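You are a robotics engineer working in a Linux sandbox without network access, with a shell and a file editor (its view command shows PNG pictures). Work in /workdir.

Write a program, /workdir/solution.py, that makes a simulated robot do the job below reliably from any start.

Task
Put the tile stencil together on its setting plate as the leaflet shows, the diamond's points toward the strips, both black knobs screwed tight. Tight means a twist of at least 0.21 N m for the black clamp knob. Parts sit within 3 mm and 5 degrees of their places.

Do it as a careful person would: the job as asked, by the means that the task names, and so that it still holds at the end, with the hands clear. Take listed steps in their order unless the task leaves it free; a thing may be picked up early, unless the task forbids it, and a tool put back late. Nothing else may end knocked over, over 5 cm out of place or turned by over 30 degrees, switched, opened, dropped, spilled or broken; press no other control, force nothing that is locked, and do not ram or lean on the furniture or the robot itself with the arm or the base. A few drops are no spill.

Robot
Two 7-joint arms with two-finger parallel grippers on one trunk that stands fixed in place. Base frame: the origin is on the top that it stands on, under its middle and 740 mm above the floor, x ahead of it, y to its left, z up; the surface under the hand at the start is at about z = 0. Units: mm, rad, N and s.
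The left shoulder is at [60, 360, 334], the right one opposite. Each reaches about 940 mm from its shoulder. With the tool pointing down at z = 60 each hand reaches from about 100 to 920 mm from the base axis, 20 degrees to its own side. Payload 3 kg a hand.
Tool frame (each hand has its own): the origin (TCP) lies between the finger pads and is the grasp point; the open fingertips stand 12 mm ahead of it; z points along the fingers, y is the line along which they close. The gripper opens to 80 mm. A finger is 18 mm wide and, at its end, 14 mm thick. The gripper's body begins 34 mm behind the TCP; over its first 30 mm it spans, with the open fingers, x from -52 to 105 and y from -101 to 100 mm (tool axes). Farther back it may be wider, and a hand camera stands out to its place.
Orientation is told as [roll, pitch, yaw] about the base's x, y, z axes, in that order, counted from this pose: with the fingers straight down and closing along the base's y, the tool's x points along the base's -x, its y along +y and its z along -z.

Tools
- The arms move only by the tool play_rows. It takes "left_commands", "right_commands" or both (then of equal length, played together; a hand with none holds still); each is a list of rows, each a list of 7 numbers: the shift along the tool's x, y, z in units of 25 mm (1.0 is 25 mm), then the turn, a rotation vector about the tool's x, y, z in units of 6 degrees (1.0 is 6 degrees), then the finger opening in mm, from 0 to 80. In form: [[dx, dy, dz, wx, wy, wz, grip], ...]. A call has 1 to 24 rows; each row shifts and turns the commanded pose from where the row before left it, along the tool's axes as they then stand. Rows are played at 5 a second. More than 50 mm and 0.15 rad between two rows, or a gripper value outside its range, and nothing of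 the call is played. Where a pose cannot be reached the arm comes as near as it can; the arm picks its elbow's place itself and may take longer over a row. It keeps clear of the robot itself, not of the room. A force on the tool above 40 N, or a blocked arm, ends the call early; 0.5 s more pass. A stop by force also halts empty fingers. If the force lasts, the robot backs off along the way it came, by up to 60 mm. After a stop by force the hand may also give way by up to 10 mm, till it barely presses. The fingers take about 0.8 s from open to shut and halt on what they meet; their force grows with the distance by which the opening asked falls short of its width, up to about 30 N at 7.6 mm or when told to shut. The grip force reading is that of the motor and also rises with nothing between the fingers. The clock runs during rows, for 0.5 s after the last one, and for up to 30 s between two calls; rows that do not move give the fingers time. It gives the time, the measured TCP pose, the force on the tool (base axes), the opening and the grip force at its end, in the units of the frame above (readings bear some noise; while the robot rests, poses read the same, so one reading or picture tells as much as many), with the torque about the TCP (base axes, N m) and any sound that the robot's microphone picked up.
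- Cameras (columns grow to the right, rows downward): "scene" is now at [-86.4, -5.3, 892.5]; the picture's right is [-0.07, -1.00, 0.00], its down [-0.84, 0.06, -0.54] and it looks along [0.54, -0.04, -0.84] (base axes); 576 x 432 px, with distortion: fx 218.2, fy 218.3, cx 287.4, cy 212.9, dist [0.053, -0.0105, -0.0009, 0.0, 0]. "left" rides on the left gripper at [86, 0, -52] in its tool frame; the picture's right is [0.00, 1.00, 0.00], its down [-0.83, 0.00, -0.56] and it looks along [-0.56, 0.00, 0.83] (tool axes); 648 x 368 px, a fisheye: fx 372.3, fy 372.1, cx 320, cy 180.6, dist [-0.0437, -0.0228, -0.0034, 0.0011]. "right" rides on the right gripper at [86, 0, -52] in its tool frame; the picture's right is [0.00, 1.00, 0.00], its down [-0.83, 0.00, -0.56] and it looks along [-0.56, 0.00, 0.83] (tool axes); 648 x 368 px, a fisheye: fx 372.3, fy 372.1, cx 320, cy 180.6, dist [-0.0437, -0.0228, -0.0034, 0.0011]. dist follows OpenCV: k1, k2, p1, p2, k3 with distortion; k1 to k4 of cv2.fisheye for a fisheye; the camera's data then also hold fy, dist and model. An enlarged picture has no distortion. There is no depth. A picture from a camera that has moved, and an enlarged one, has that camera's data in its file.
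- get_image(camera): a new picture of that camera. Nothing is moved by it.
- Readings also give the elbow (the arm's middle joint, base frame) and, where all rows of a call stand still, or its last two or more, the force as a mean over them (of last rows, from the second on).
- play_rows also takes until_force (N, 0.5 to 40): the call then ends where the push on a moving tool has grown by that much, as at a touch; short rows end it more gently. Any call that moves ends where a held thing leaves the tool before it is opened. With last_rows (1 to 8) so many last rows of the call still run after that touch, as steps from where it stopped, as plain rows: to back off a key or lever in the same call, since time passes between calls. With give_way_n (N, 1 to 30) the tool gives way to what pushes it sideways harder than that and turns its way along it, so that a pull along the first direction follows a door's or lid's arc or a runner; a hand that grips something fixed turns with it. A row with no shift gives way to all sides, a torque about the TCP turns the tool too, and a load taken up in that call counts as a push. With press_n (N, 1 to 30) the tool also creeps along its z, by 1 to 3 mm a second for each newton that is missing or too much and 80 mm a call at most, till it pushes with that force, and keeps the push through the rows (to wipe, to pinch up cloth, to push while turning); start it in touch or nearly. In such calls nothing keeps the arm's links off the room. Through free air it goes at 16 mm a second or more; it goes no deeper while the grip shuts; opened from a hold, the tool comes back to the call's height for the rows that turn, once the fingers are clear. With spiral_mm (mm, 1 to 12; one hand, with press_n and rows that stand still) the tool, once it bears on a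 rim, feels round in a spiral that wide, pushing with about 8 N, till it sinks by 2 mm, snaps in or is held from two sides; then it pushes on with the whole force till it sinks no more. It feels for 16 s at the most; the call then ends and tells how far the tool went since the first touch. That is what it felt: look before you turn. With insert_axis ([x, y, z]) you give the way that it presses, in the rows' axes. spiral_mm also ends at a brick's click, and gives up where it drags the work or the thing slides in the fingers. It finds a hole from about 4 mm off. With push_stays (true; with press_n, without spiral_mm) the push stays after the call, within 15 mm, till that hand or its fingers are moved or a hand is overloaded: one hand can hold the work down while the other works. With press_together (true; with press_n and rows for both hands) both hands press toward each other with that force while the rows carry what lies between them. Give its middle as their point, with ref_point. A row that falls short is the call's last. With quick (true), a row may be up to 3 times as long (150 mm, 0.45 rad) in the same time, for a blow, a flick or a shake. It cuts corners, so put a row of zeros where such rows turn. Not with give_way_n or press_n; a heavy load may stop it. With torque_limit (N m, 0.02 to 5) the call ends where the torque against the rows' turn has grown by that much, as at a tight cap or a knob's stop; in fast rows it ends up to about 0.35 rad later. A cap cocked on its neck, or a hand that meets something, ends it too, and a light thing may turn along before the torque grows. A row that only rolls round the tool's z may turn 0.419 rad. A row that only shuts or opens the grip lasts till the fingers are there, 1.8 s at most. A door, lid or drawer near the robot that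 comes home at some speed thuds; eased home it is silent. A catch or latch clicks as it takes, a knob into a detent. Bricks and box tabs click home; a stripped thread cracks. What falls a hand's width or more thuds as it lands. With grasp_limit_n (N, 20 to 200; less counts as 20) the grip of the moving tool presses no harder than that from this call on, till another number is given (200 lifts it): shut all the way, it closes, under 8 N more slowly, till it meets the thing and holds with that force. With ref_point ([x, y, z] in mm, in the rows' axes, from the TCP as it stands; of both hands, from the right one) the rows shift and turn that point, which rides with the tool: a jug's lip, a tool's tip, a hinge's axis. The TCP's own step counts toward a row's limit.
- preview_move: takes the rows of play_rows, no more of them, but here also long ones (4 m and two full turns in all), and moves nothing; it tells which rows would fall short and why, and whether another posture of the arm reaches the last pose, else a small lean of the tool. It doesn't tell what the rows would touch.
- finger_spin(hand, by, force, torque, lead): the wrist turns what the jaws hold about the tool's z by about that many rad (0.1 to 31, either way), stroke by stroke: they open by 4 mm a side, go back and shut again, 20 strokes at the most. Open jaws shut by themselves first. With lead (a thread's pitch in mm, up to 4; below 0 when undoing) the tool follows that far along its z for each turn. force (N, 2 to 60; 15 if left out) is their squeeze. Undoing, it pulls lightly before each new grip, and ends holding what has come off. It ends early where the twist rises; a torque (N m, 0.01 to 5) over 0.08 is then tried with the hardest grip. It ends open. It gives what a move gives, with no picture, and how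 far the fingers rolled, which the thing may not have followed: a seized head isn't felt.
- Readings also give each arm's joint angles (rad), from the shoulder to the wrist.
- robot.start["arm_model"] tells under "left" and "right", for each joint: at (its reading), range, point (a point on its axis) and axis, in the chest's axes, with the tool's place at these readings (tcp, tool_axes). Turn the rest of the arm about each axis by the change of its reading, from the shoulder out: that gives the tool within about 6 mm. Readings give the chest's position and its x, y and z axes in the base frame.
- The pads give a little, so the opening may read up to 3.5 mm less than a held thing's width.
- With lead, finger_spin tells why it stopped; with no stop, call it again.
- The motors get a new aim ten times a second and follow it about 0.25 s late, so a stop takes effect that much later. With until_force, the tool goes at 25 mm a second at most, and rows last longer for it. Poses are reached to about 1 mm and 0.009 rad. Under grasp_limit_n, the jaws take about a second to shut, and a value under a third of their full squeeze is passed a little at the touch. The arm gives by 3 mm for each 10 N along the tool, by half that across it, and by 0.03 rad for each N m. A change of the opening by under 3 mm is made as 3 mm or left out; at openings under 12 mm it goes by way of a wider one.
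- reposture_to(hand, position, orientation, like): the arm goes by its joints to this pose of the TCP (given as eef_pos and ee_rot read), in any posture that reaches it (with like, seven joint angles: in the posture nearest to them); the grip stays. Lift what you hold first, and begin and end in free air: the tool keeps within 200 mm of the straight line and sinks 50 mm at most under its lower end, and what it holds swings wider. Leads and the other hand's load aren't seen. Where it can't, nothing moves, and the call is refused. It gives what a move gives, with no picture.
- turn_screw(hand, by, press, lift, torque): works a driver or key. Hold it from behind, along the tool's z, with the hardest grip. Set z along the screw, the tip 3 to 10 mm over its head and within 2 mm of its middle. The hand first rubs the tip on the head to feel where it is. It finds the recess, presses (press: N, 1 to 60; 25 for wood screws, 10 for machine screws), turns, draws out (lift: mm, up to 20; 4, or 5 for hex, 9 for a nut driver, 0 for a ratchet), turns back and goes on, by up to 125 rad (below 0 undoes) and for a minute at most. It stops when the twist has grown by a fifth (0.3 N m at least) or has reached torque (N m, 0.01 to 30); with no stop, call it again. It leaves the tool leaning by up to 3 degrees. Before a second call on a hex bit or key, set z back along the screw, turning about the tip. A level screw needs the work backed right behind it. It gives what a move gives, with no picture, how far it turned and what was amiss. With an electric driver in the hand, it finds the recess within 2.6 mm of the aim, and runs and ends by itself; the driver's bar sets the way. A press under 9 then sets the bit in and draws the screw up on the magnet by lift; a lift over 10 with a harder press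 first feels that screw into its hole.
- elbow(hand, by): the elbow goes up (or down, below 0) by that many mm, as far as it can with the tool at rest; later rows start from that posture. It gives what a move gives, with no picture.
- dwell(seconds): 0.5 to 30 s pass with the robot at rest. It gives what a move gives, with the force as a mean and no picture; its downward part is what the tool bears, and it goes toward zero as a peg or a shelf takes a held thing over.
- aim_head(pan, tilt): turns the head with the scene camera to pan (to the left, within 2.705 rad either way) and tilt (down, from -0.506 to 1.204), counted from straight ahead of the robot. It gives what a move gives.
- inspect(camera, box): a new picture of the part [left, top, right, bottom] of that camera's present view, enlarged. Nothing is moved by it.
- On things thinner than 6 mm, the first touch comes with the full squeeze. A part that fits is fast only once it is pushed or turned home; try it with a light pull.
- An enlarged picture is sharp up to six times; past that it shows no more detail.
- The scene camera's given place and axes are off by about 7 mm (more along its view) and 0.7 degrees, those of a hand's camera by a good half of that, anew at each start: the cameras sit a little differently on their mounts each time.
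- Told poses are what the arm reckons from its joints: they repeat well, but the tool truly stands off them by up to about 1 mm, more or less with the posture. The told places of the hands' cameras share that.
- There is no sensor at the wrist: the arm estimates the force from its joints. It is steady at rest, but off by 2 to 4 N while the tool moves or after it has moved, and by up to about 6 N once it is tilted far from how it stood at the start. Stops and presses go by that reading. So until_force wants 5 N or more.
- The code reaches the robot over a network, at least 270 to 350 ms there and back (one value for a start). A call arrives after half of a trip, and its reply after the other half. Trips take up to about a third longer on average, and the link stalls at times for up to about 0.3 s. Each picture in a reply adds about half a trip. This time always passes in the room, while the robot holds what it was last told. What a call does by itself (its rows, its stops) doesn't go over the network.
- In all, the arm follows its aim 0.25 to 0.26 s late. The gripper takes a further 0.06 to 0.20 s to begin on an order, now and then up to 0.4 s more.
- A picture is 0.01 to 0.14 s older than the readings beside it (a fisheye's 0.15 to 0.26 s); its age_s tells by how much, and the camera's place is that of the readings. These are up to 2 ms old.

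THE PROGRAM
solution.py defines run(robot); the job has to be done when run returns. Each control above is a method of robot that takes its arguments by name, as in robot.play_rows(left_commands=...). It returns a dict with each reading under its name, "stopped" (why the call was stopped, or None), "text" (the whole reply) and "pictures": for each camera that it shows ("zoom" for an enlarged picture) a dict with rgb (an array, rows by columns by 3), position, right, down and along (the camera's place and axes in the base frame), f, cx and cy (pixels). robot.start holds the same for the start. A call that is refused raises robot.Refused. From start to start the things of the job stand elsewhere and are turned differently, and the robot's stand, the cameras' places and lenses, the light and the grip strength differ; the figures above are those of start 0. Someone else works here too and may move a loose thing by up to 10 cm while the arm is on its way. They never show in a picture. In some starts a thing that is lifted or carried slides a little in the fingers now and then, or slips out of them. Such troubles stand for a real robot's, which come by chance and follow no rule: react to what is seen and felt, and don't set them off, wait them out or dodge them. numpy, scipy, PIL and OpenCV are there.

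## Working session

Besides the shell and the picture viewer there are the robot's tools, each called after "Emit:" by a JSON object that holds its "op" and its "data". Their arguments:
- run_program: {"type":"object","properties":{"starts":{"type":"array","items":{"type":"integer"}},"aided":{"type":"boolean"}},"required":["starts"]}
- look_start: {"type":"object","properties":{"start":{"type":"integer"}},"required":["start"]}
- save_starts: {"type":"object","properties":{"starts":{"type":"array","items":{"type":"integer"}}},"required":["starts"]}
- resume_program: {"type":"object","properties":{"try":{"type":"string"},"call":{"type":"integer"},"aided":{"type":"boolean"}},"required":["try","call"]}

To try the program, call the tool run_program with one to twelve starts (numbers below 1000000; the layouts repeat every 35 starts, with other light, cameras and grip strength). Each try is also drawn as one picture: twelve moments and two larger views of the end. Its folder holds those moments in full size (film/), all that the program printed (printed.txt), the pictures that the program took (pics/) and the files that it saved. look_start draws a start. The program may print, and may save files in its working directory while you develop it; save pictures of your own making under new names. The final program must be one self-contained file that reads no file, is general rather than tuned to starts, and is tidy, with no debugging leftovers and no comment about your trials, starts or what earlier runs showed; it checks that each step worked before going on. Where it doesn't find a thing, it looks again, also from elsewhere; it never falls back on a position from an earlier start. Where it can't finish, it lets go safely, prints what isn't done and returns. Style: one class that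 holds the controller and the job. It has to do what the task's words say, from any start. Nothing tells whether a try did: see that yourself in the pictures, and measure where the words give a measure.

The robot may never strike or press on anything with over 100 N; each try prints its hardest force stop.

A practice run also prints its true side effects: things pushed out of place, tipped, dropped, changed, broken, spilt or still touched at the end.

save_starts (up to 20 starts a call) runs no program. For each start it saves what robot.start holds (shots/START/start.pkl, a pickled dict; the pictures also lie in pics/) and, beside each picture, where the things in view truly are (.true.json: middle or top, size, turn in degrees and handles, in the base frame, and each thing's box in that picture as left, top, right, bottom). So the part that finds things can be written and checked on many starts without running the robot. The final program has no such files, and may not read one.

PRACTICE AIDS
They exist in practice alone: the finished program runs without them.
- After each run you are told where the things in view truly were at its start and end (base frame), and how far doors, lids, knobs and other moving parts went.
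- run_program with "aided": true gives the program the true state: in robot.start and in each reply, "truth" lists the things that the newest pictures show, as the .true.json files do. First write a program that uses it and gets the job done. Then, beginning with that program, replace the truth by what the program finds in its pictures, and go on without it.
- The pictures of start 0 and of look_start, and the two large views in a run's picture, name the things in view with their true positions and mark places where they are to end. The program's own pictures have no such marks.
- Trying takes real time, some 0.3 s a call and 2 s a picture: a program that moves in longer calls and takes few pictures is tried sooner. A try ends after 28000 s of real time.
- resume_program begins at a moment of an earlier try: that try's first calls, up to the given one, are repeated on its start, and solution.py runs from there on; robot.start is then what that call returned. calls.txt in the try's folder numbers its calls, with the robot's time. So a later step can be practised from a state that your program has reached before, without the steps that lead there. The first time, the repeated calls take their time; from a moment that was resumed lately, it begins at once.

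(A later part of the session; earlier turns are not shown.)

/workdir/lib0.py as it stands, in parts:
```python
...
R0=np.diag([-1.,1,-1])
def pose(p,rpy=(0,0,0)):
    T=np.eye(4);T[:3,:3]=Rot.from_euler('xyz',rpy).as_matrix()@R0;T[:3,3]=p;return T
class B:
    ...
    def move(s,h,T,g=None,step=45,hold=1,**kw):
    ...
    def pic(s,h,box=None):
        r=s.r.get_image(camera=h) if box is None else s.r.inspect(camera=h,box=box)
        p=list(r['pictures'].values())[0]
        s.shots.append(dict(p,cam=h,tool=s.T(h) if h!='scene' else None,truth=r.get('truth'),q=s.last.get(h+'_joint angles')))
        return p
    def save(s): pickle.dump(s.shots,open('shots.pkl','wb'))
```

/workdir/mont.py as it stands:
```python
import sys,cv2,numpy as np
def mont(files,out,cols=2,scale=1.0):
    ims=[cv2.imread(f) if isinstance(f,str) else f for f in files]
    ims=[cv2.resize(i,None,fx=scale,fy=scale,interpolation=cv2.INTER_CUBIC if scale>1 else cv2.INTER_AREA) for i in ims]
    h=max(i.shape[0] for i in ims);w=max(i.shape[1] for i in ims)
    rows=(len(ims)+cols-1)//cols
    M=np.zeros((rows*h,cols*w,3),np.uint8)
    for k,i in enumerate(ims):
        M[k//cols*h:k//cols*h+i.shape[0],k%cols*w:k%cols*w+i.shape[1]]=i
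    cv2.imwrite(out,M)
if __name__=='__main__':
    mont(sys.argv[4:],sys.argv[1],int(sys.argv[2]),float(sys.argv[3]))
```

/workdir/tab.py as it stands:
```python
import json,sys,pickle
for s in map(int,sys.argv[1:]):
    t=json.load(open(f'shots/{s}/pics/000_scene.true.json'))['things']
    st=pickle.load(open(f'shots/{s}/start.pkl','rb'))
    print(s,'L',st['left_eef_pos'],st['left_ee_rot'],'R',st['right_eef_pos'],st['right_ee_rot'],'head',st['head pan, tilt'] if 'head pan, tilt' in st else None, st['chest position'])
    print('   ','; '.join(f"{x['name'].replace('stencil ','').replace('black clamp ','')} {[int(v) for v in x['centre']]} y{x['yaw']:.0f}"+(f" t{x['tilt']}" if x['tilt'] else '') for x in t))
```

View /workdir/v/a.png

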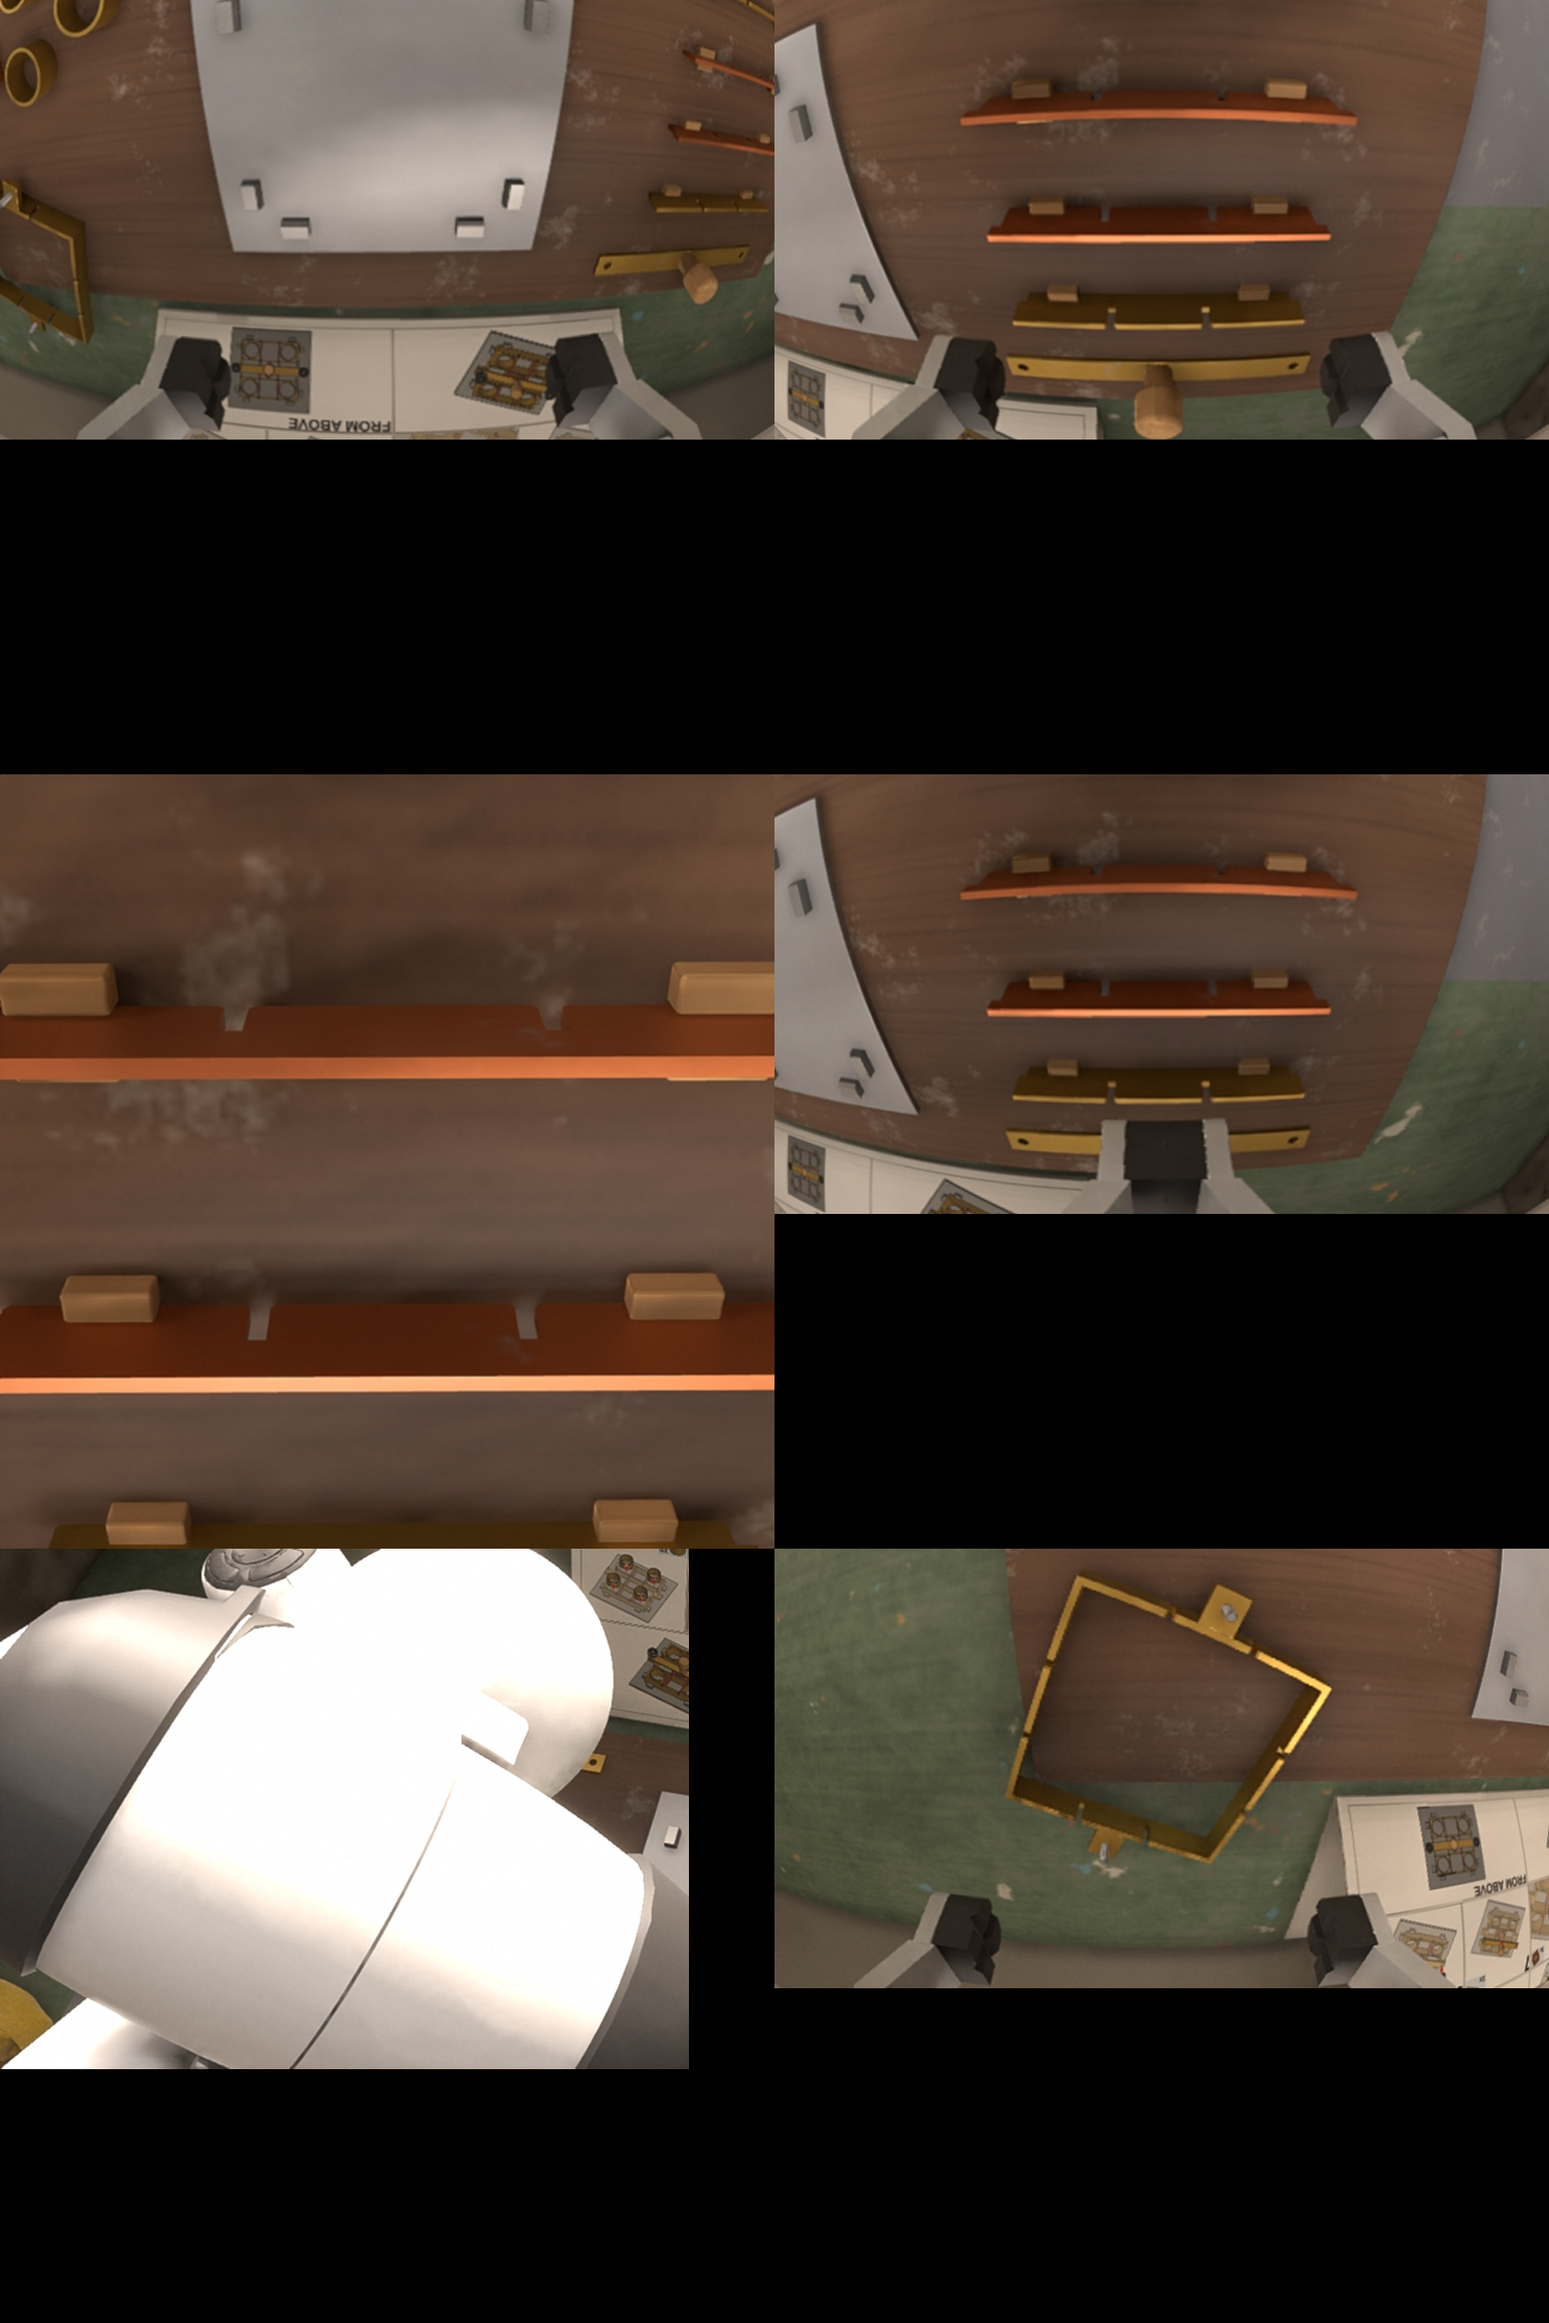

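```bash
cd /workdir; cat >> lib0.py <<'EOF'
CAMP=np.array([86.5,0,-52.]);CA=np.array([-.5626,0,.8267])
def lookpose(target,dist,yaw,pitch=0.):
    T=np.eye(4);T[:3,:3]=Rot.from_euler('z',yaw).as_matrix()@Rot.from_euler('y',-pitch).as_matrix()@R0
    T[:3,3]=np.array(target,float)-T[:3,:3]@(CAMP+CA*dist);return T
def project(p,X):
    X=np.atleast_2d(X)-p['position'];c=np.stack([X@p['right'],X@p['down'],X@p['along']],-1)
    x,y=c[:,0]/c[:,2],c[:,1]/c[:,2]
    if p.get('model')=='fisheye':
        r=np.hypot(x,y)+1e-9;t=np.arctan(r);k=p['dist'];s=t*(1+k[0]*t**2+k[1]*t**4+k[2]*t**6+k[3]*t**8)/r;x,y=x*s,y*s
    return np.stack([p['f']*x+p['cx'],p.get('fy',p['f'])*y+p['cy']],-1)
EOF
cat > solution.py <<'EOF'
import sys,os
sys.path.insert(0,'/workdir')
from lib0 import *
def run(robot):
    b=B(robot)
    def view(h,tg,d,yaw,pitch,boxes):
        T=lookpose(tg,d,yaw,pitch)
        U=b.T(h);U[2,3]=max(U[2,3],170);b.move(h,U)
        U=T.copy();U[2,3]=max(U[2,3],170);b.move(h,U);b.move(h,T)
        print(T[:3,3])
        for bx in boxes: b.pic(h,bx)
    C=[266,127,374,235];W=[200,100,440,260]
    # start 24: frame [459,-180] yaw 179 ; knob on side [168,-236]; knob [310,-258]
    view('right',[459-86,-180,36],170,0,0.45,[W,C])
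    view('right',[459-86,-180,36],170,0,-0.59,[W,C])
    view('right',[459,-180-74,30],170,1.57,0.45,[W,C])
    view('right',[310,-258,22],190,1.0,0.5,[C])
    view('right',[168,-236,13],200,1.9,0.0,[C])
    view('right',[137,-185,11],200,1.9,0.0,[C])
    b.move('right',pose([450,-300,250]))
    view('left',[413,415+50,23],170,0,0.4,[W,C])
    view('left',[478,415,30],190,0,0.4,[[120,60,520,300]])
    view('left',[478,415+86,15],200,0,-0.59,[C])
    view('left',[383+52,128-80,22],170,0,0.3,[W])
    view('left',[383,128,18],300,0,-0.59,[[140,0,500,360]])
    b.move('left',pose([353,150,100]))
    for d in ([0.3,0,0],[0,0.3,0],[0,0,0.3],[-1,0,0],[0,-1,0],[2,2,0]):
        p0=np.array(b.last['left_eef_pos']);out=[]
        for i in range(6):
            b.last=robot.play_rows(left_commands=[[*(np.array(d)/25*[-1,1,-1]),0,0,0,80]])
            out.append((np.array(b.last['left_eef_pos'])-p0).round(1).tolist())
        print(d,out)
    b.save()
EOF
```

```text
(no output)
```

Emit:
{"op": "run_program", "data": {"starts": [24]}}

```text
start 24: the program ran to its end; ended at 114 s after 86 calls; force stops 0; side effects: none; picture: runs/005_start24/film.png
truly, at the start (base frame, mm): setting plate middle [383.0, 128.0, 19.0], turned -2.0 degrees; stencil frame middle [459.0, -180.0, 31.0], turned 179.0 degrees; brass strip middle [248.0, 415.0, 23.0], turned -90.0 degrees; copper strip middle [303.0, 415.0, 23.0], turned -90.0 degrees; brass strip middle [413.0, 415.0, 23.0], turned -90.0 degrees; copper strip middle [358.0, 415.0, 23.0], turned -90.0 degrees; brass ring middle [303.0, -20.0, 23.0], turned -90.0 degrees; brass ring middle [135.0, -80.0, 11.0], turned -125.0 degrees; brass ring middle [208.0, -16.0, 23.0], turned 165.0 degrees; brass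 ring middle [298.0, -101.0, 23.0], turned 141.0 degrees; copper diamond middle [137.0, -185.0, 11.0], turned -62.0 degrees; stencil handle middle [478.0, 415.0, 37.0], turned -90.0 degrees; black clamp knob middle [168.0, -236.0, 13.0], turned -99.0 degrees; black clamp knob middle [310.0, -258.0, 22.0], turned 102.0 degrees; stencil leaflet middle [637.0, 166.0, 133.0], turned -90.0 degrees; stencil ware board middle [353.0, 150.0, 10.0], turned -90.0 degrees
truly, at the end (base frame, mm): setting plate middle [383.0, 128.0, 19.0], turned -2.0 degrees; stencil frame middle [459.0, -180.0, 31.0], turned 179.0 degrees; brass strip middle [248.0, 415.0, 23.0], turned -90.0 degrees; copper strip middle [303.0, 415.0, 23.0], turned -90.0 degrees; brass strip middle [413.0, 415.0, 23.0], turned -90.0 degrees; copper strip middle [358.0, 415.0, 23.0], turned -90.0 degrees; brass ring middle [303.0, -20.0, 23.0], turned -90.0 degrees; brass ring middle [208.0, -16.0, 23.0], turned 165.0 degrees; brass ring middle [298.0, -101.0, 23.0], turned 141.0 degrees; stencil handle middle [478.0, 415.0, 37.0], turned -90.0 degrees; black clamp knob middle [310.0, -258.0, 22.0], turned 102.0 degrees; stencil ware board middle [353.0, 150.0, 10.0], turned -90.0 degrees; stencil leaflet middle [637.0, 166.0, 133.0], turned -90.0 degrees
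open 80.0 0.0 None
left t 40.6 err [0. 0. 0.] [ 0. -0.  0.] F [-0.2, 2.0, -0.3] open 80.0 0.0 None
left t 44.5 err [-0.8 -0.3  0.2] [-0.0028  0.002   0.0028] F [0.2, 0.7, 1.1] open 80.0 0.1 None
left t 46.1 err [ 1.6  -0.3  -0.19] [ 0.005 -0.005  0.   ] F [-1.2, 0.8, 0.8] open 80.0 0.1 None
[370.10094978 465.         100.98975686]
left t 48.8 err [-0.5 -0.1 -0.1] [-0.0008 -0.002  -0.0018] F [-0.9, 0.5, 0.4] open 80.0 0.0 None
left t 50.3 err [ 0.5 -0.4  0. ] [-0.0012  0.002   0.0018] F [-1.0, 1.4, 0.9] open 80.0 0.1 None
left t 52.4 err [ 0.    0.4  -0.04] [-0.0012  0.004   0.0018] F [0.5, 0.7, 0.6] open 80.0 0.0 None
[418.29852861 415.         118.83684415]
left t 54.7 err [-0.6  0.2  0.3] [ 0.0001 -0.002  -0.0046] F [0.4, -0.7, -2.3] open 80.0 0.1 None
left t 57.5 err [ 0.26 -0.3  -1.1 ] [0.0009 0.     0.0017] F [-1.3, -1.4, -2.3] open 80.0 0.0 None
left t 58.9 err [-0.34  0.1  -0.16] [0.0009 0.     0.0017] F [-1.0, -0.3, 0.2] open 80.0 0.1 None
[519.43688187 501.         123.65533039]
left t 60.9 err [0.8 0.3 0.6] [ 0.    -0.002  0.   ] F [-1.3, 1.8, -0.4] open 80.0 0.1 None
left t 64.5 err [ 0.2 -0.1 -0.9] [-0.0041  0.002   0.0029] F [-1.4, 0.2, 2.1] open 80.0 0.2 None
left t 66.0 err [-0.1  -0.1   0.22] [ 0.004  0.003 -0.   ] F [-0.1, 2.6, 1.2] open 80.0 0.1 None
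[400.10125024  48.         103.88289168]
left t 68.1 err [ 0.  -0.3 -0.5] [0.0006 0.     0.0019] F [-2.0, -0.1, -2.4] open 80.0 0.0 None
left t 70.5 err [-1.18  0.3   0.45] [ 0.0019 -0.009  -0.0058] F [-1.7, 1.0, -0.6] open 80.0 0.1 None
left t 71.8 err [ 0.22  0.4  -0.65] [-0.0017  0.007   0.0025] F [-1.8, -0.1, -0.2] open 80.0 0.0 None
[423.68252502 128.         226.65006748]
left t 74.5 err [ 0.3 -0.3  0.3] [-0.003 -0.004 -0.003] F [-2.1, 1.4, 1.5] open 80.0 0.0 None
[0.3, 0, 0] [[0.1, -0.1, 0.0], [0.1, -0.1, 0.0], [1.1, 0.0, -0.2], [1.0, -0.1, -0.2], [0.9, -0.1, -0.2], [2.2, 0.1, 0.1]]
[0, 0.3, 0] [[-0.1, 0.1, 0.0], [-0.1, 0.1, 0.0], [-0.3, 0.9, -0.3], [-0.3, 0.9, -0.3], [-0.3, 0.9, -0.3], [-0.8, 1.9, 0.0]]
[0, 0, 0.3] [[0.1, 0.1, 0.0], [0.2, 0.0, 0.7], [0.2, 0.0, 0.7], [0.2, 0.0, 0.7], [0.2, -0.1, 1.6], [0.3, 0.0, 1.6]]
[-1, 0, 0] [[-1.0, 0.0, 0.1], [-2.1, 0.0, 0.0], [-3.2, -0.2, -0.1], [-4.2, -0.3, -0.2], [-5.1, -0.2, 0.0], [-5.8, -0.5, 0.1]]
[0, -1, 0] [[-0.1, -1.0, -0.3], [0.0, -1.9, -0.3], [0.3, -3.1, -0.2], [0.4, -4.0, -0.4], [-0.3, -4.7, 0.3], [-0.4, -5.8, 0.1]]
[2, 2, 0] [[2.1, 1.6, 0.3], [3.8, 4.3, -0.2], [6.2, 6.1, 0.0], [8.0, 8.3, -0.4], [10.2, 10.2, -0.2], [12.2, 12.4, -0.1]]
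```

```bash
cd /workdir; R=$(ls -d runs/* | tail -1); echo $R; cat $R/printed.txt | cut -c1-200 | grep -v "None$"; ls $R/pics/*zoom.png; python3 mont.py v/a.png 3 0.85 $(ls $R/pics/*zoom.png | head -9)
```

```text
runs/005_start24
[ 326.25669917 -180.          111.74823108]
[ 414.66318892 -180.          114.65690926]
[ 458.96277706 -300.74328601  105.74823108]
[ 273.11242782 -315.44898986  104.43282809]
[ 176.41199453 -260.62272828  126.34      ]
[ 145.41199453 -209.62272828  124.34      ]
[370.10094978 465.         100.98975686]
[418.29852861 415.         118.83684415]
[519.43688187 501.         123.65533039]
[400.10125024  48.         103.88289168]
[423.68252502 128.         226.65006748]
[0.3, 0, 0] [[0.1, -0.1, 0.0], [0.1, -0.1, 0.0], [1.1, 0.0, -0.2], [1.0, -0.1, -0.2], [0.9, -0.1, -0.2], [2.2, 0.1, 0.1]]
[0, 0.3, 0] [[-0.1, 0.1, 0.0], [-0.1, 0.1, 0.0], [-0.3, 0.9, -0.3], [-0.3, 0.9, -0.3], [-0.3, 0.9, -0.3], [-0.8, 1.9, 0.0]]
[0, 0, 0.3] [[0.1, 0.1, 0.0], [0.2, 0.0, 0.7], [0.2, 0.0, 0.7], [0.2, 0.0, 0.7], [0.2, -0.1, 1.6], [0.3, 0.0, 1.6]]
[-1, 0, 0] [[-1.0, 0.0, 0.1], [-2.1, 0.0, 0.0], [-3.2, -0.2, -0.1], [-4.2, -0.3, -0.2], [-5.1, -0.2, 0.0], [-5.8, -0.5, 0.1]]
[0, -1, 0] [[-0.1, -1.0, -0.3], [0.0, -1.9, -0.3], [0.3, -3.1, -0.2], [0.4, -4.0, -0.4], [-0.3, -4.7, 0.3], [-0.4, -5.8, 0.1]]
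[2, 2, 0] [[2.1, 1.6, 0.3], [3.8, 4.3, -0.2], [6.2, 6.1, 0.0], [8.0, 8.3, -0.4], [10.2, 10.2, -0.2], [12.2, 12.4, -0.1]]
runs/005_start24/pics/005_zoom.png
runs/005_start24/pics/006_zoom.png
runs/005_start24/pics/011_zoom.png
runs/005_start24/pics/012_zoom.png
runs/005_start24/pics/017_zoom.png
runs/005_start24/pics/018_zoom.png
runs/005_start24/pics/023_zoom.png
runs/005_start24/pics/028_zoom.png
runs/005_start24/pics/032_zoom.png
runs/005_start24/pics/039_zoom.png
runs/005_start24/pics/040_zoom.png
runs/005_start24/pics/045_zoom.png
runs/005_start24/pics/050_zoom.png
runs/005_start24/pics/055_zoom.png
runs/005_start24/pics/060_zoom.png
```

View /workdir/v/a.png

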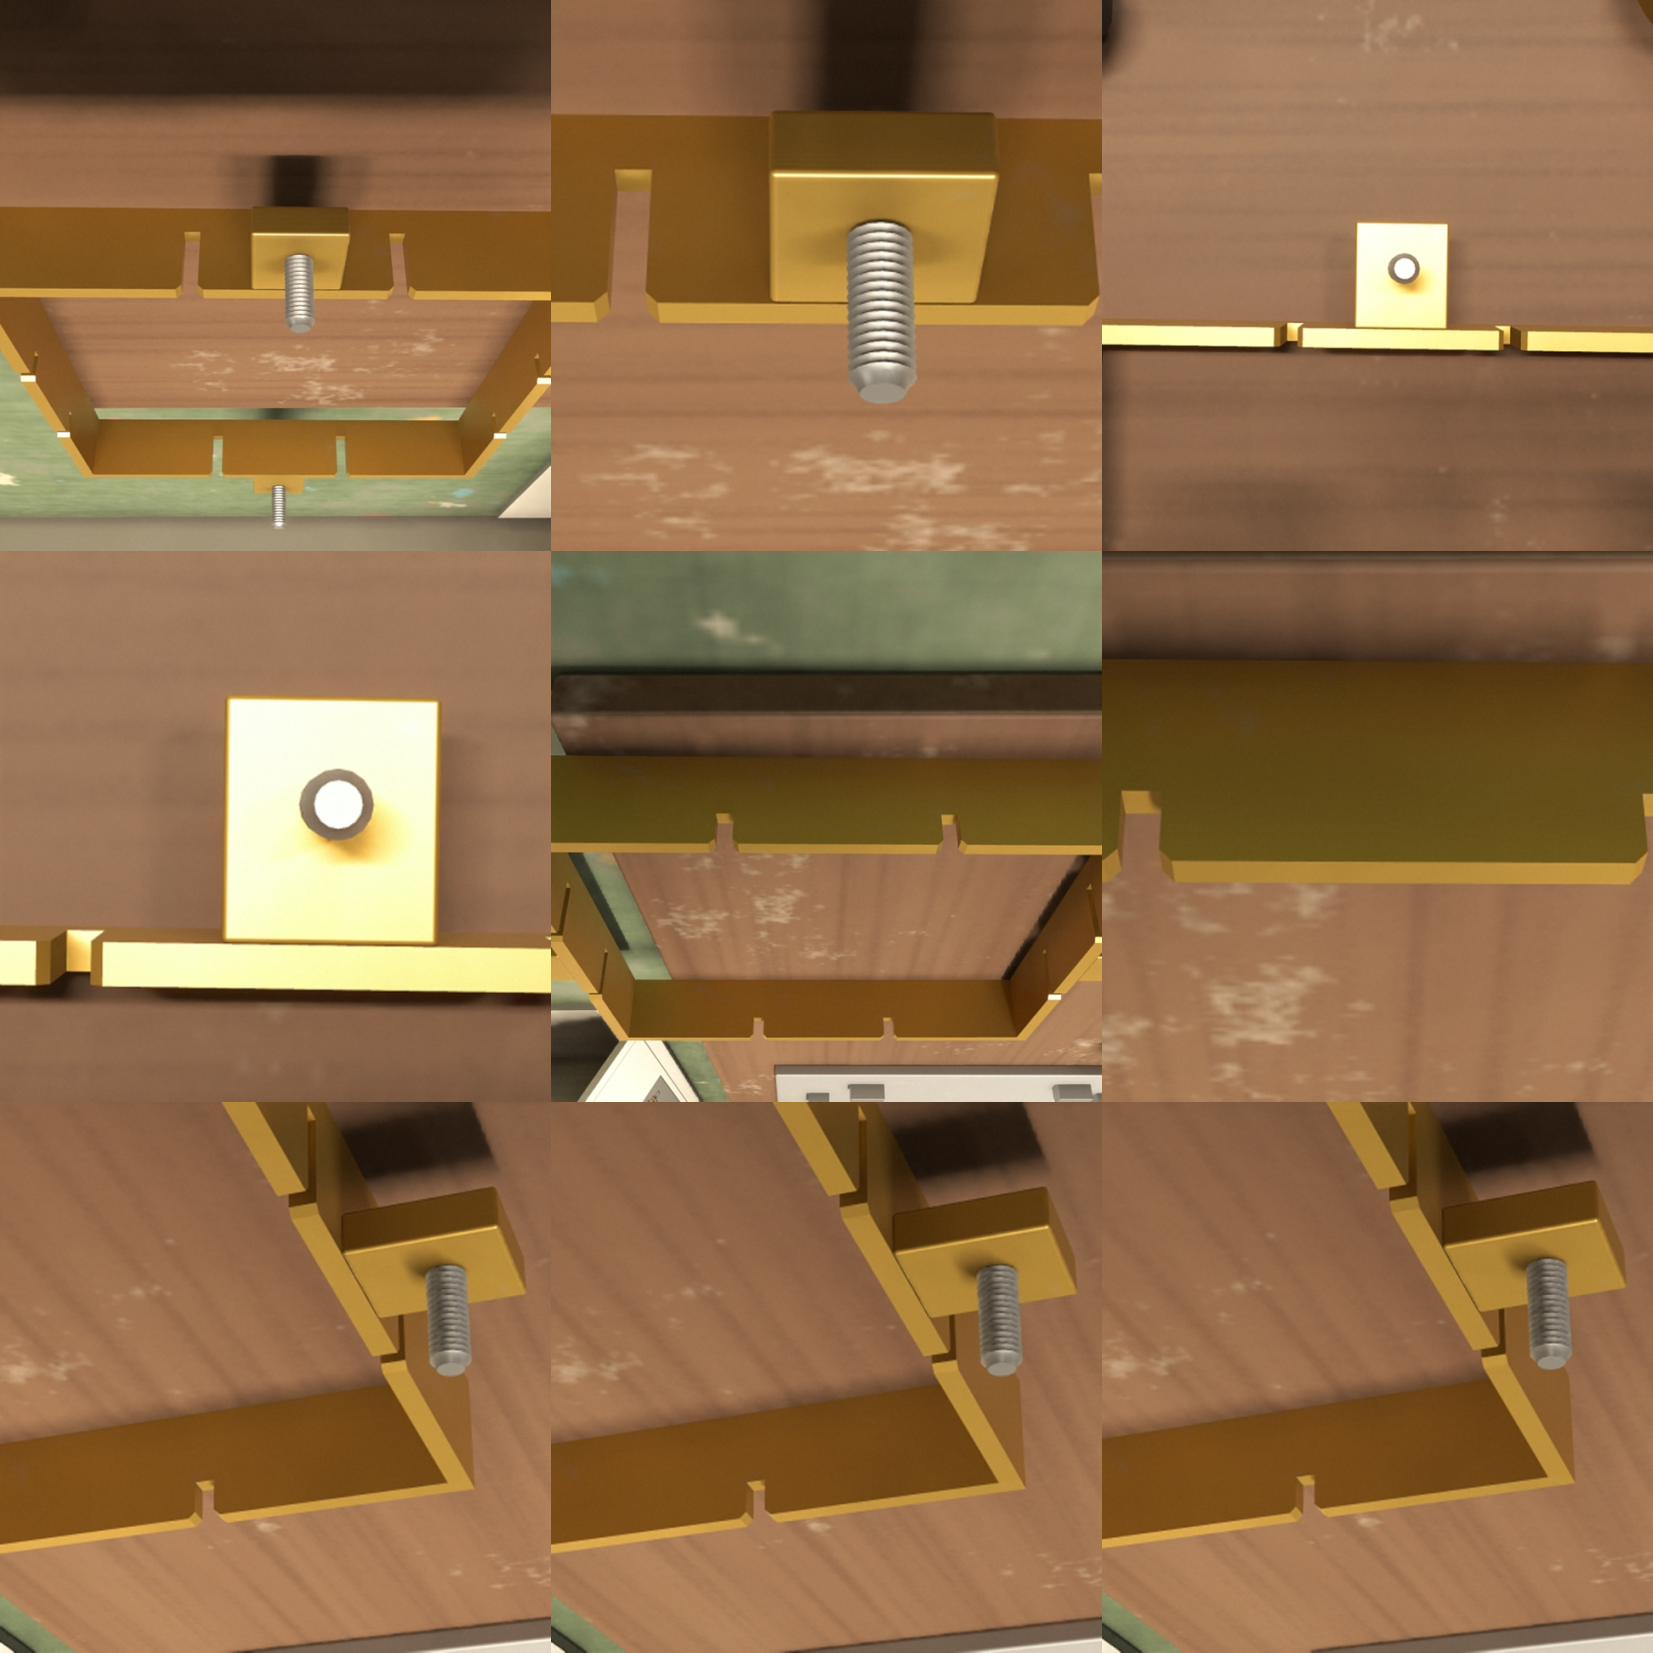

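```bash
cd /workdir; R=$(ls -d runs/* | tail -1); grep ^right $R/printed.txt | cut -c1-330; python3 mont.py v/a.png 3 0.85 $(ls $R/pics/*zoom.png | tail -6)
```

```text
right t 1.1 err [ 0.  -0.1 -0.1] [ 0.    -0.     0.001] F [0.0, 0.1, 0.0] open 80.0 0.0 None
right t 5.4 err [ 0.34 -0.3  -0.1 ] [-0.001 -0.001 -0.   ] F [-0.4, -1.0, 0.6] open 80.0 0.1 None
right t 6.8 err [-0.06  0.    0.05] [-0.0001 -0.001   0.0018] F [-0.7, -1.4, 0.8] open 80.0 0.0 None
right t 9.5 err [0.1 0.  0.4] [-0.0019  0.002  -0.0018] F [-0.3, -1.9, -0.1] open 80.0 0.1 None
right t 12.2 err [-0.26 -0.4   0.1 ] [0.    0.002 0.   ] F [1.7, -0.1, -0.9] open 80.0 0.1 None
right t 13.6 err [-0.06  0.   -0.26] [0.    0.002 0.   ] F [3.8, -0.2, -0.8] open 80.0 0.1 None
right t 16.4 err [ 0.  -0.3  0.1] [-0.0011 -0.002   0.0017] F [2.1, -1.2, -1.1] open 80.0 0.0 None
right t 20.3 err [0.14 0.94 0.2 ] [ 0.0044  0.001  -0.0054] F [2.7, 0.1, -0.5] open 80.0 0.0 None
right t 21.7 err [-0.86 -0.46 -0.15] [-0.0034  0.003  -0.0009] F [2.3, -1.8, -0.9] open 80.0 0.0 None
right t 24.3 err [0.  0.8 0.7] [ 0. -0. -0.] F [2.9, -2.4, -0.5] open 80.0 0.0 None
right t 26.4 err [74.99  5.35 -0.2 ] [-0.1048  0.0196 -0.2021] F [2.2, -1.9, -0.2] open 80.0 0.0 None
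right t 27.6 err [74.99  5.25 65.27] [-0.1063  0.0197 -0.203 ] F [2.4, -1.9, -0.3] open 80.0 0.0 None
right t 29.5 err [ 0.   0.  -0.3] [-0.  0. -0.] F [2.1, -1.9, -0.4] open 80.0 0.1 None
right t 30.6 err [171.69 -49.58  -0.3 ] [ 0.1626 -0.4611  0.6574] F [2.1, -1.9, -0.2] open 80.0 0.0 None
right t 31.6 err [171.69 -49.58  43.36] [ 0.1626 -0.4611  0.6574] F [2.2, -2.0, -0.3] open 80.0 0.0 None
right t 33.5 err [0.2 0.  0.8] [-0.  0. -0.] F [2.0, -1.9, -0.3] open 80.0 0.1 None
right t 34.6 err [ 202.89 -100.58    0.8 ] [ 0.1626 -0.4611  0.6574] F [1.9, -2.0, -0.3] open 80.0 0.0 None
right t 35.7 err [ 202.89 -100.58   46.46] [ 0.1626 -0.4611  0.6574] F [2.0, -2.0, -0.3] open 80.0 0.0 None
right t 39.3 err [ 0.2  0.  -0.8] [0.007 0.005 0.002] F [0.2, -1.3, -0.5] open 80.0 0.0 None
```

View /workdir/v/a.png

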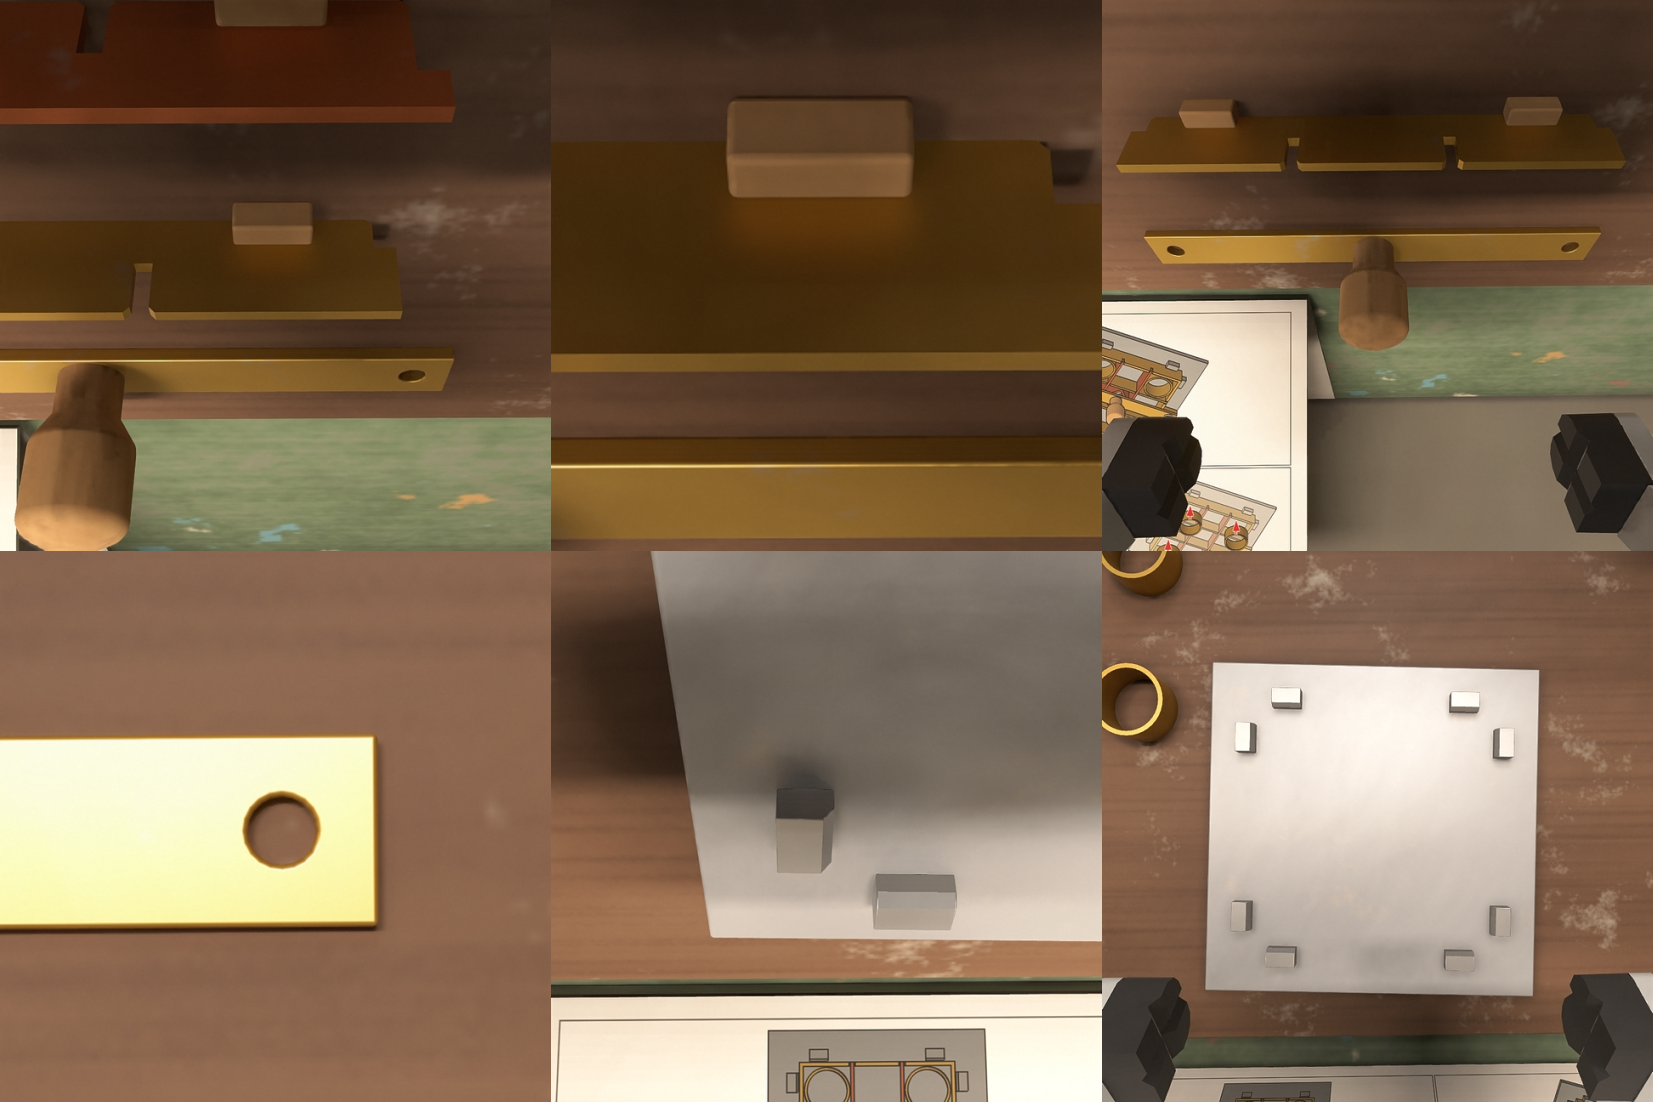

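```bash
cd /workdir
cat >> lib0.py <<'EOF'
def fk(m,q):
    R=np.eye(3);t=np.zeros(3);ax=[];pt=[]
    for a,p,d in zip(np.array(m['axis']),np.array(m['point'])+[0,0,334],np.array(q)-m['at']):
        ax.append(R@a);pt.append(R@p+t)
        Q=cv2.Rodrigues(a/np.linalg.norm(a)*d)[0];t=t+R@(p-Q@p);R=R@Q
    T=np.eye(4);T[:3,:3]=R@np.array(m['tool_axes']).T;T[:3,3]=R@(np.array(m['tcp'])+[0,0,334])+t
    return T,np.array(ax),np.array(pt)
def ik(m,T,q0):
    q=np.array(q0,float);lo,hi=np.array(m['range']).T
    for i in range(100):
        F,ax,pt=fk(m,q)
        e=np.r_[(T[:3,3]-F[:3,3])/300,Rot.from_matrix(T[:3,:3]@F[:3,:3].T).as_rotvec()]
        if np.abs(e).max()<1e-3: return q
        J=np.r_[np.cross(ax,F[:3,3]-pt).T/300,ax.T]
        d=J.T@np.linalg.solve(J@J.T+1e-3*np.eye(6),e)
        q=np.clip(q+d*min(1,.3/np.abs(d).max()),lo+.02,hi-.02)
    return None
EOF
cat > solution.py <<'EOF'
import sys,os
sys.path.insert(0,'/workdir')
from lib0 import *
def run(robot):
    b=B(robot);M=robot.start['arm_model']
    def rep(h,q):
        T=fk(M[h],q)[0]
        e=Rot.from_matrix(T[:3,:3]@R0).as_euler('xyz')
        t0=b.last['clock']
        try:
            b.last=robot.reposture_to(hand=h,position=T[:3,3].tolist(),orientation=e.tolist(),like=[float(x) for x in q])
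            print(h,'rep',T[:3,3].round(),np.round(q,2),b.last[h+'_joint angles'],b.last['clock']-t0,b.last['stopped'],b.last['text'][:100])
        except robot.Refused as x: print('refused',x)
    rep('right',[-1.0,-0.3,0,2.0,0,1.44,0])
    rep('left',[-1.0,-0.3,0,2.0,0,1.44,0])
    b.pic('scene')
    b.move('left',pose([400,300,300]))
    def view(h,tg,d,yaw,pitch,boxes):
        T=lookpose(tg,d,yaw,pitch)
        U=b.T(h);U[2,3]=max(U[2,3],170);b.move(h,U)
        U=T.copy();U[2,3]=max(U[2,3],170);b.move(h,U);b.move(h,T)
        print(T[:3,3],b.last[h+'_joint angles'])
        for bx in boxes: b.pic(h,bx)
    C=[266,127,374,235];W=[200,100,440,260]
    b.move('left',pose([300,0,250],[0,0,-1]))
    view('left',[310,-258,22],190,-1.2,0.5,[C])
    view('left',[168,-236,13],190,-1.2,0.0,[C])
    view('left',[168,-236,13],190,-2.7,0.0,[C])
    view('left',[137,-185,11],200,-1.5,0.0,[C])
    view('left',[303,-20,23],170,-1.5,0.0,[C])
    # the hands look at each other
    b.move('left',pose([400,200,300],[0,0,-1.57]))
    b.move('left',pose([400,150,330],[0,-0.9,-1.57]))
    b.move('right',pose([450,-400,330],[0,0,0]))
    b.move('right',pose([400,-130,260],[0,0,0]))
    b.pic('left');b.pic('left',[200,60,440,300])
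    b.move('right',pose([400,-130,260],[0,0,1.57]),g=28)
    b.pic('left');b.pic('left',[200,60,440,300])
    b.pic('left',[100,220,250,368]);b.pic('right',[220,220,420,368])
    b.save()
EOF
```

```text
(no output)
```

Emit:
{"op": "run_program", "data": {"starts": [24]}}

```text
start 24: the program ran to its end; ended at 58 s after 36 calls; force stops 0; side effects: none; picture: runs/006_start24/film.png
truly, at the start (base frame, mm): setting plate middle [383.0, 128.0, 19.0], turned -2.0 degrees; stencil frame middle [459.0, -180.0, 31.0], turned 179.0 degrees; brass strip middle [248.0, 415.0, 23.0], turned -90.0 degrees; copper strip middle [303.0, 415.0, 23.0], turned -90.0 degrees; brass strip middle [413.0, 415.0, 23.0], turned -90.0 degrees; copper strip middle [358.0, 415.0, 23.0], turned -90.0 degrees; brass ring middle [303.0, -20.0, 23.0], turned -90.0 degrees; brass ring middle [135.0, -80.0, 11.0], turned -125.0 degrees; brass ring middle [208.0, -16.0, 23.0], turned 165.0 degrees; brass ring middle [298.0, -101.0, 23.0], turned 141.0 degrees; copper diamond middle [137.0, -185.0, 11.0], turned -62.0 degrees; stencil handle middle [478.0, 415.0, 37.0], turned -90.0 degrees; black clamp knob middle [168.0, -236.0, 13.0], turned -99.0 degrees; black clamp knob middle [310.0, -258.0, 22.0], turned 102.0 degrees; stencil leaflet middle [637.0, 166.0, 133.0], turned -90.0 degrees; stencil ware board middle [353.0, 150.0, 10.0], turned -90.0 degrees
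truly, at the end (base frame, mm): setting plate middle [383.0, 128.0, 19.0], turned -2.0 degrees; stencil frame middle [459.0, -180.0, 31.0], turned 179.0 degrees; brass strip middle [248.0, 415.0, 23.0], turned -90.0 degrees; copper strip middle [303.0, 415.0, 23.0], turned -90.0 degrees; brass strip middle [413.0, 415.0, 23.0], turned -90.0 degrees; copper strip middle [358.0, 415.0, 23.0], turned -90.0 degrees; brass ring middle [303.0, -20.0, 23.0], turned -90.0 degrees; brass ring middle [135.0, -80.0, 11.0], turned -125.0 degrees; brass ring middle [208.0, -16.0, 23.0], turned 165.0 degrees; brass ring middle [298.0, -101.0, 23.0], turned 141.0 degrees; copper diamond middle [137.0, -185.0, 11.0], turned -62.0 degrees; stencil handle middle [478.0, 415.0, 37.0], turned -90.0 degrees; black clamp knob middle [168.0, -236.0, 13.0], turned -99.0 degrees; black clamp knob middle [310.0, -258.0, 22.0], turned 102.0 degrees; stencil ware board middle [353.0, 150.0, 10.0], turned -90.0 degrees; stencil leaflet middle [637.0, 166.0, 133.0], turned -90.0 degrees
 -0.003] F [-2.3, 1.4, -1.6] open 80.0 0.1 None
left t 14.2 err [-1.2 -0.2  0.5] [ 0.    -0.005  0.002] F [0.1, 1.8, 0.1] open 80.0 0.0 None
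left t 15.5 err [0.1 0.  0. ] [-0.  0.  0.] F [0.3, 1.7, 0.4] open 80.0 0.1 None
left t 17.8 err [-0.66  0.57 -0.5 ] [0.0005 0.003  0.0009] F [0.5, 1.8, 0.6] open 80.0 0.1 None
left t 19.4 err [0.54 0.07 0.27] [-0.0005  0.003  -0.0009] F [0.9, 1.5, 1.7] open 80.0 0.0 None
[ 285.26107574 -194.36773582  104.43282809] [0.878, 0.508, 0.143, 2.159, -1.335, -0.035, 1.127]
left t 21.4 err [0.3 0.4 0.5] [ 0. -0. -0.] F [0.0, 2.7, 0.1] open 80.0 0.1 None
left t 23.1 err [15.19  2.89 -0.5 ] [ 0.002  -0.064  -0.0009] F [-2.9, 1.3, 0.5] open 80.0 0.1 None
left t 24.2 err [13.99  2.59 46.23] [-0.    -0.056 -0.001] F [-1.6, 0.9, 2.1] open 80.0 0.0 None
[ 160.61007596 -216.99199488  118.073     ] [0.593, 0.454, 0.799, 2.107, -0.513, 0.716, 0.522]
left t 25.8 err [-0.1  0.1 -5.7] [ 0. -0.  0.] F [-1.6, 1.0, 2.1] open 80.0 0.0 None
left t 26.9 err [-11.94  12.98  -5.7 ] [-0.042  -0.0451 -1.5006] F [-1.6, 0.9, 2.1] open 80.0 0.2 None
left t 28.1 err [-11.84  12.88  46.23] [-0.0433 -0.0468 -1.4915] F [-1.5, 0.8, 1.6] open 80.0 0.0 None
[ 186.43764726 -227.28401472  118.073     ] [0.592, 0.456, 0.801, 2.107, -0.513, 0.716, 0.515]
left t 29.7 err [-0.1  0.  -5.7] [ 0. -0.  0.] F [-1.5, 0.8, 1.6] open 80.0 0.0 None
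left t 31.6 err [ 0.34  0.15 -0.2 ] [-0.002 -0.003  0.003] F [-1.5, 0.8, -1.3] open 80.0 0.0 None
left t 33.0 err [-0.86  0.05  0.26] [-0.002  0.007  0.001] F [-1.4, 0.9, 1.0] open 80.0 0.1 None
[ 135.15941801 -159.04518045  124.34      ] [0.529, 0.442, 0.873, 2.283, -0.572, 0.653, 0.326]
left t 35.1 err [ 0.1  0.1 -0.3] [-0.    -0.002 -0.   ] F [-1.4, 0.7, 0.5] open 80.0 0.1 None
left t 37.9 err [ 0.05 -0.32 -0.7 ] [ 0.005 -0.003 -0.006] F [-1.0, -0.4, 1.7] open 80.0 0.0 None
left t 39.4 err [-0.25  0.48 -0.74] [0.002 0.    0.004] F [-0.4, 1.1, 0.3] open 80.0 0.1 None
[302.3533205  -10.88090083 111.539     ] [0.017, 0.236, 0.906, 2.574, -0.424, 0.457, -0.209]
left t 42.4 err [-1.2 -0.4  0.9] [-0.005  0.    -0.001] F [-0.8, -0.9, 1.9] open 80.0 0.0 None
left t 44.9 err [ 0.7 -0.3  0.3] [-0.0006 -0.001   0.0019] F [-1.3, 1.7, 0.0] open 80.0 0.0 None
right t 48.0 err [-0.7  0.3 -0.4] [ 0.005 -0.    -0.004] F [0.1, -1.3, -0.3] open 80.0 0.0 None
right t 50.6 err [0.6 0.1 0.4] [-0.     0.002  0.002] F [-0.3, -0.8, 0.4] open 80.0 0.0 None
right t 55.3 err [ 0.6 -0.1  0.5] [-0.    -0.005 -0.004] F [-0.3, -0.6, 0.4] open 28.1 0.1 None
```

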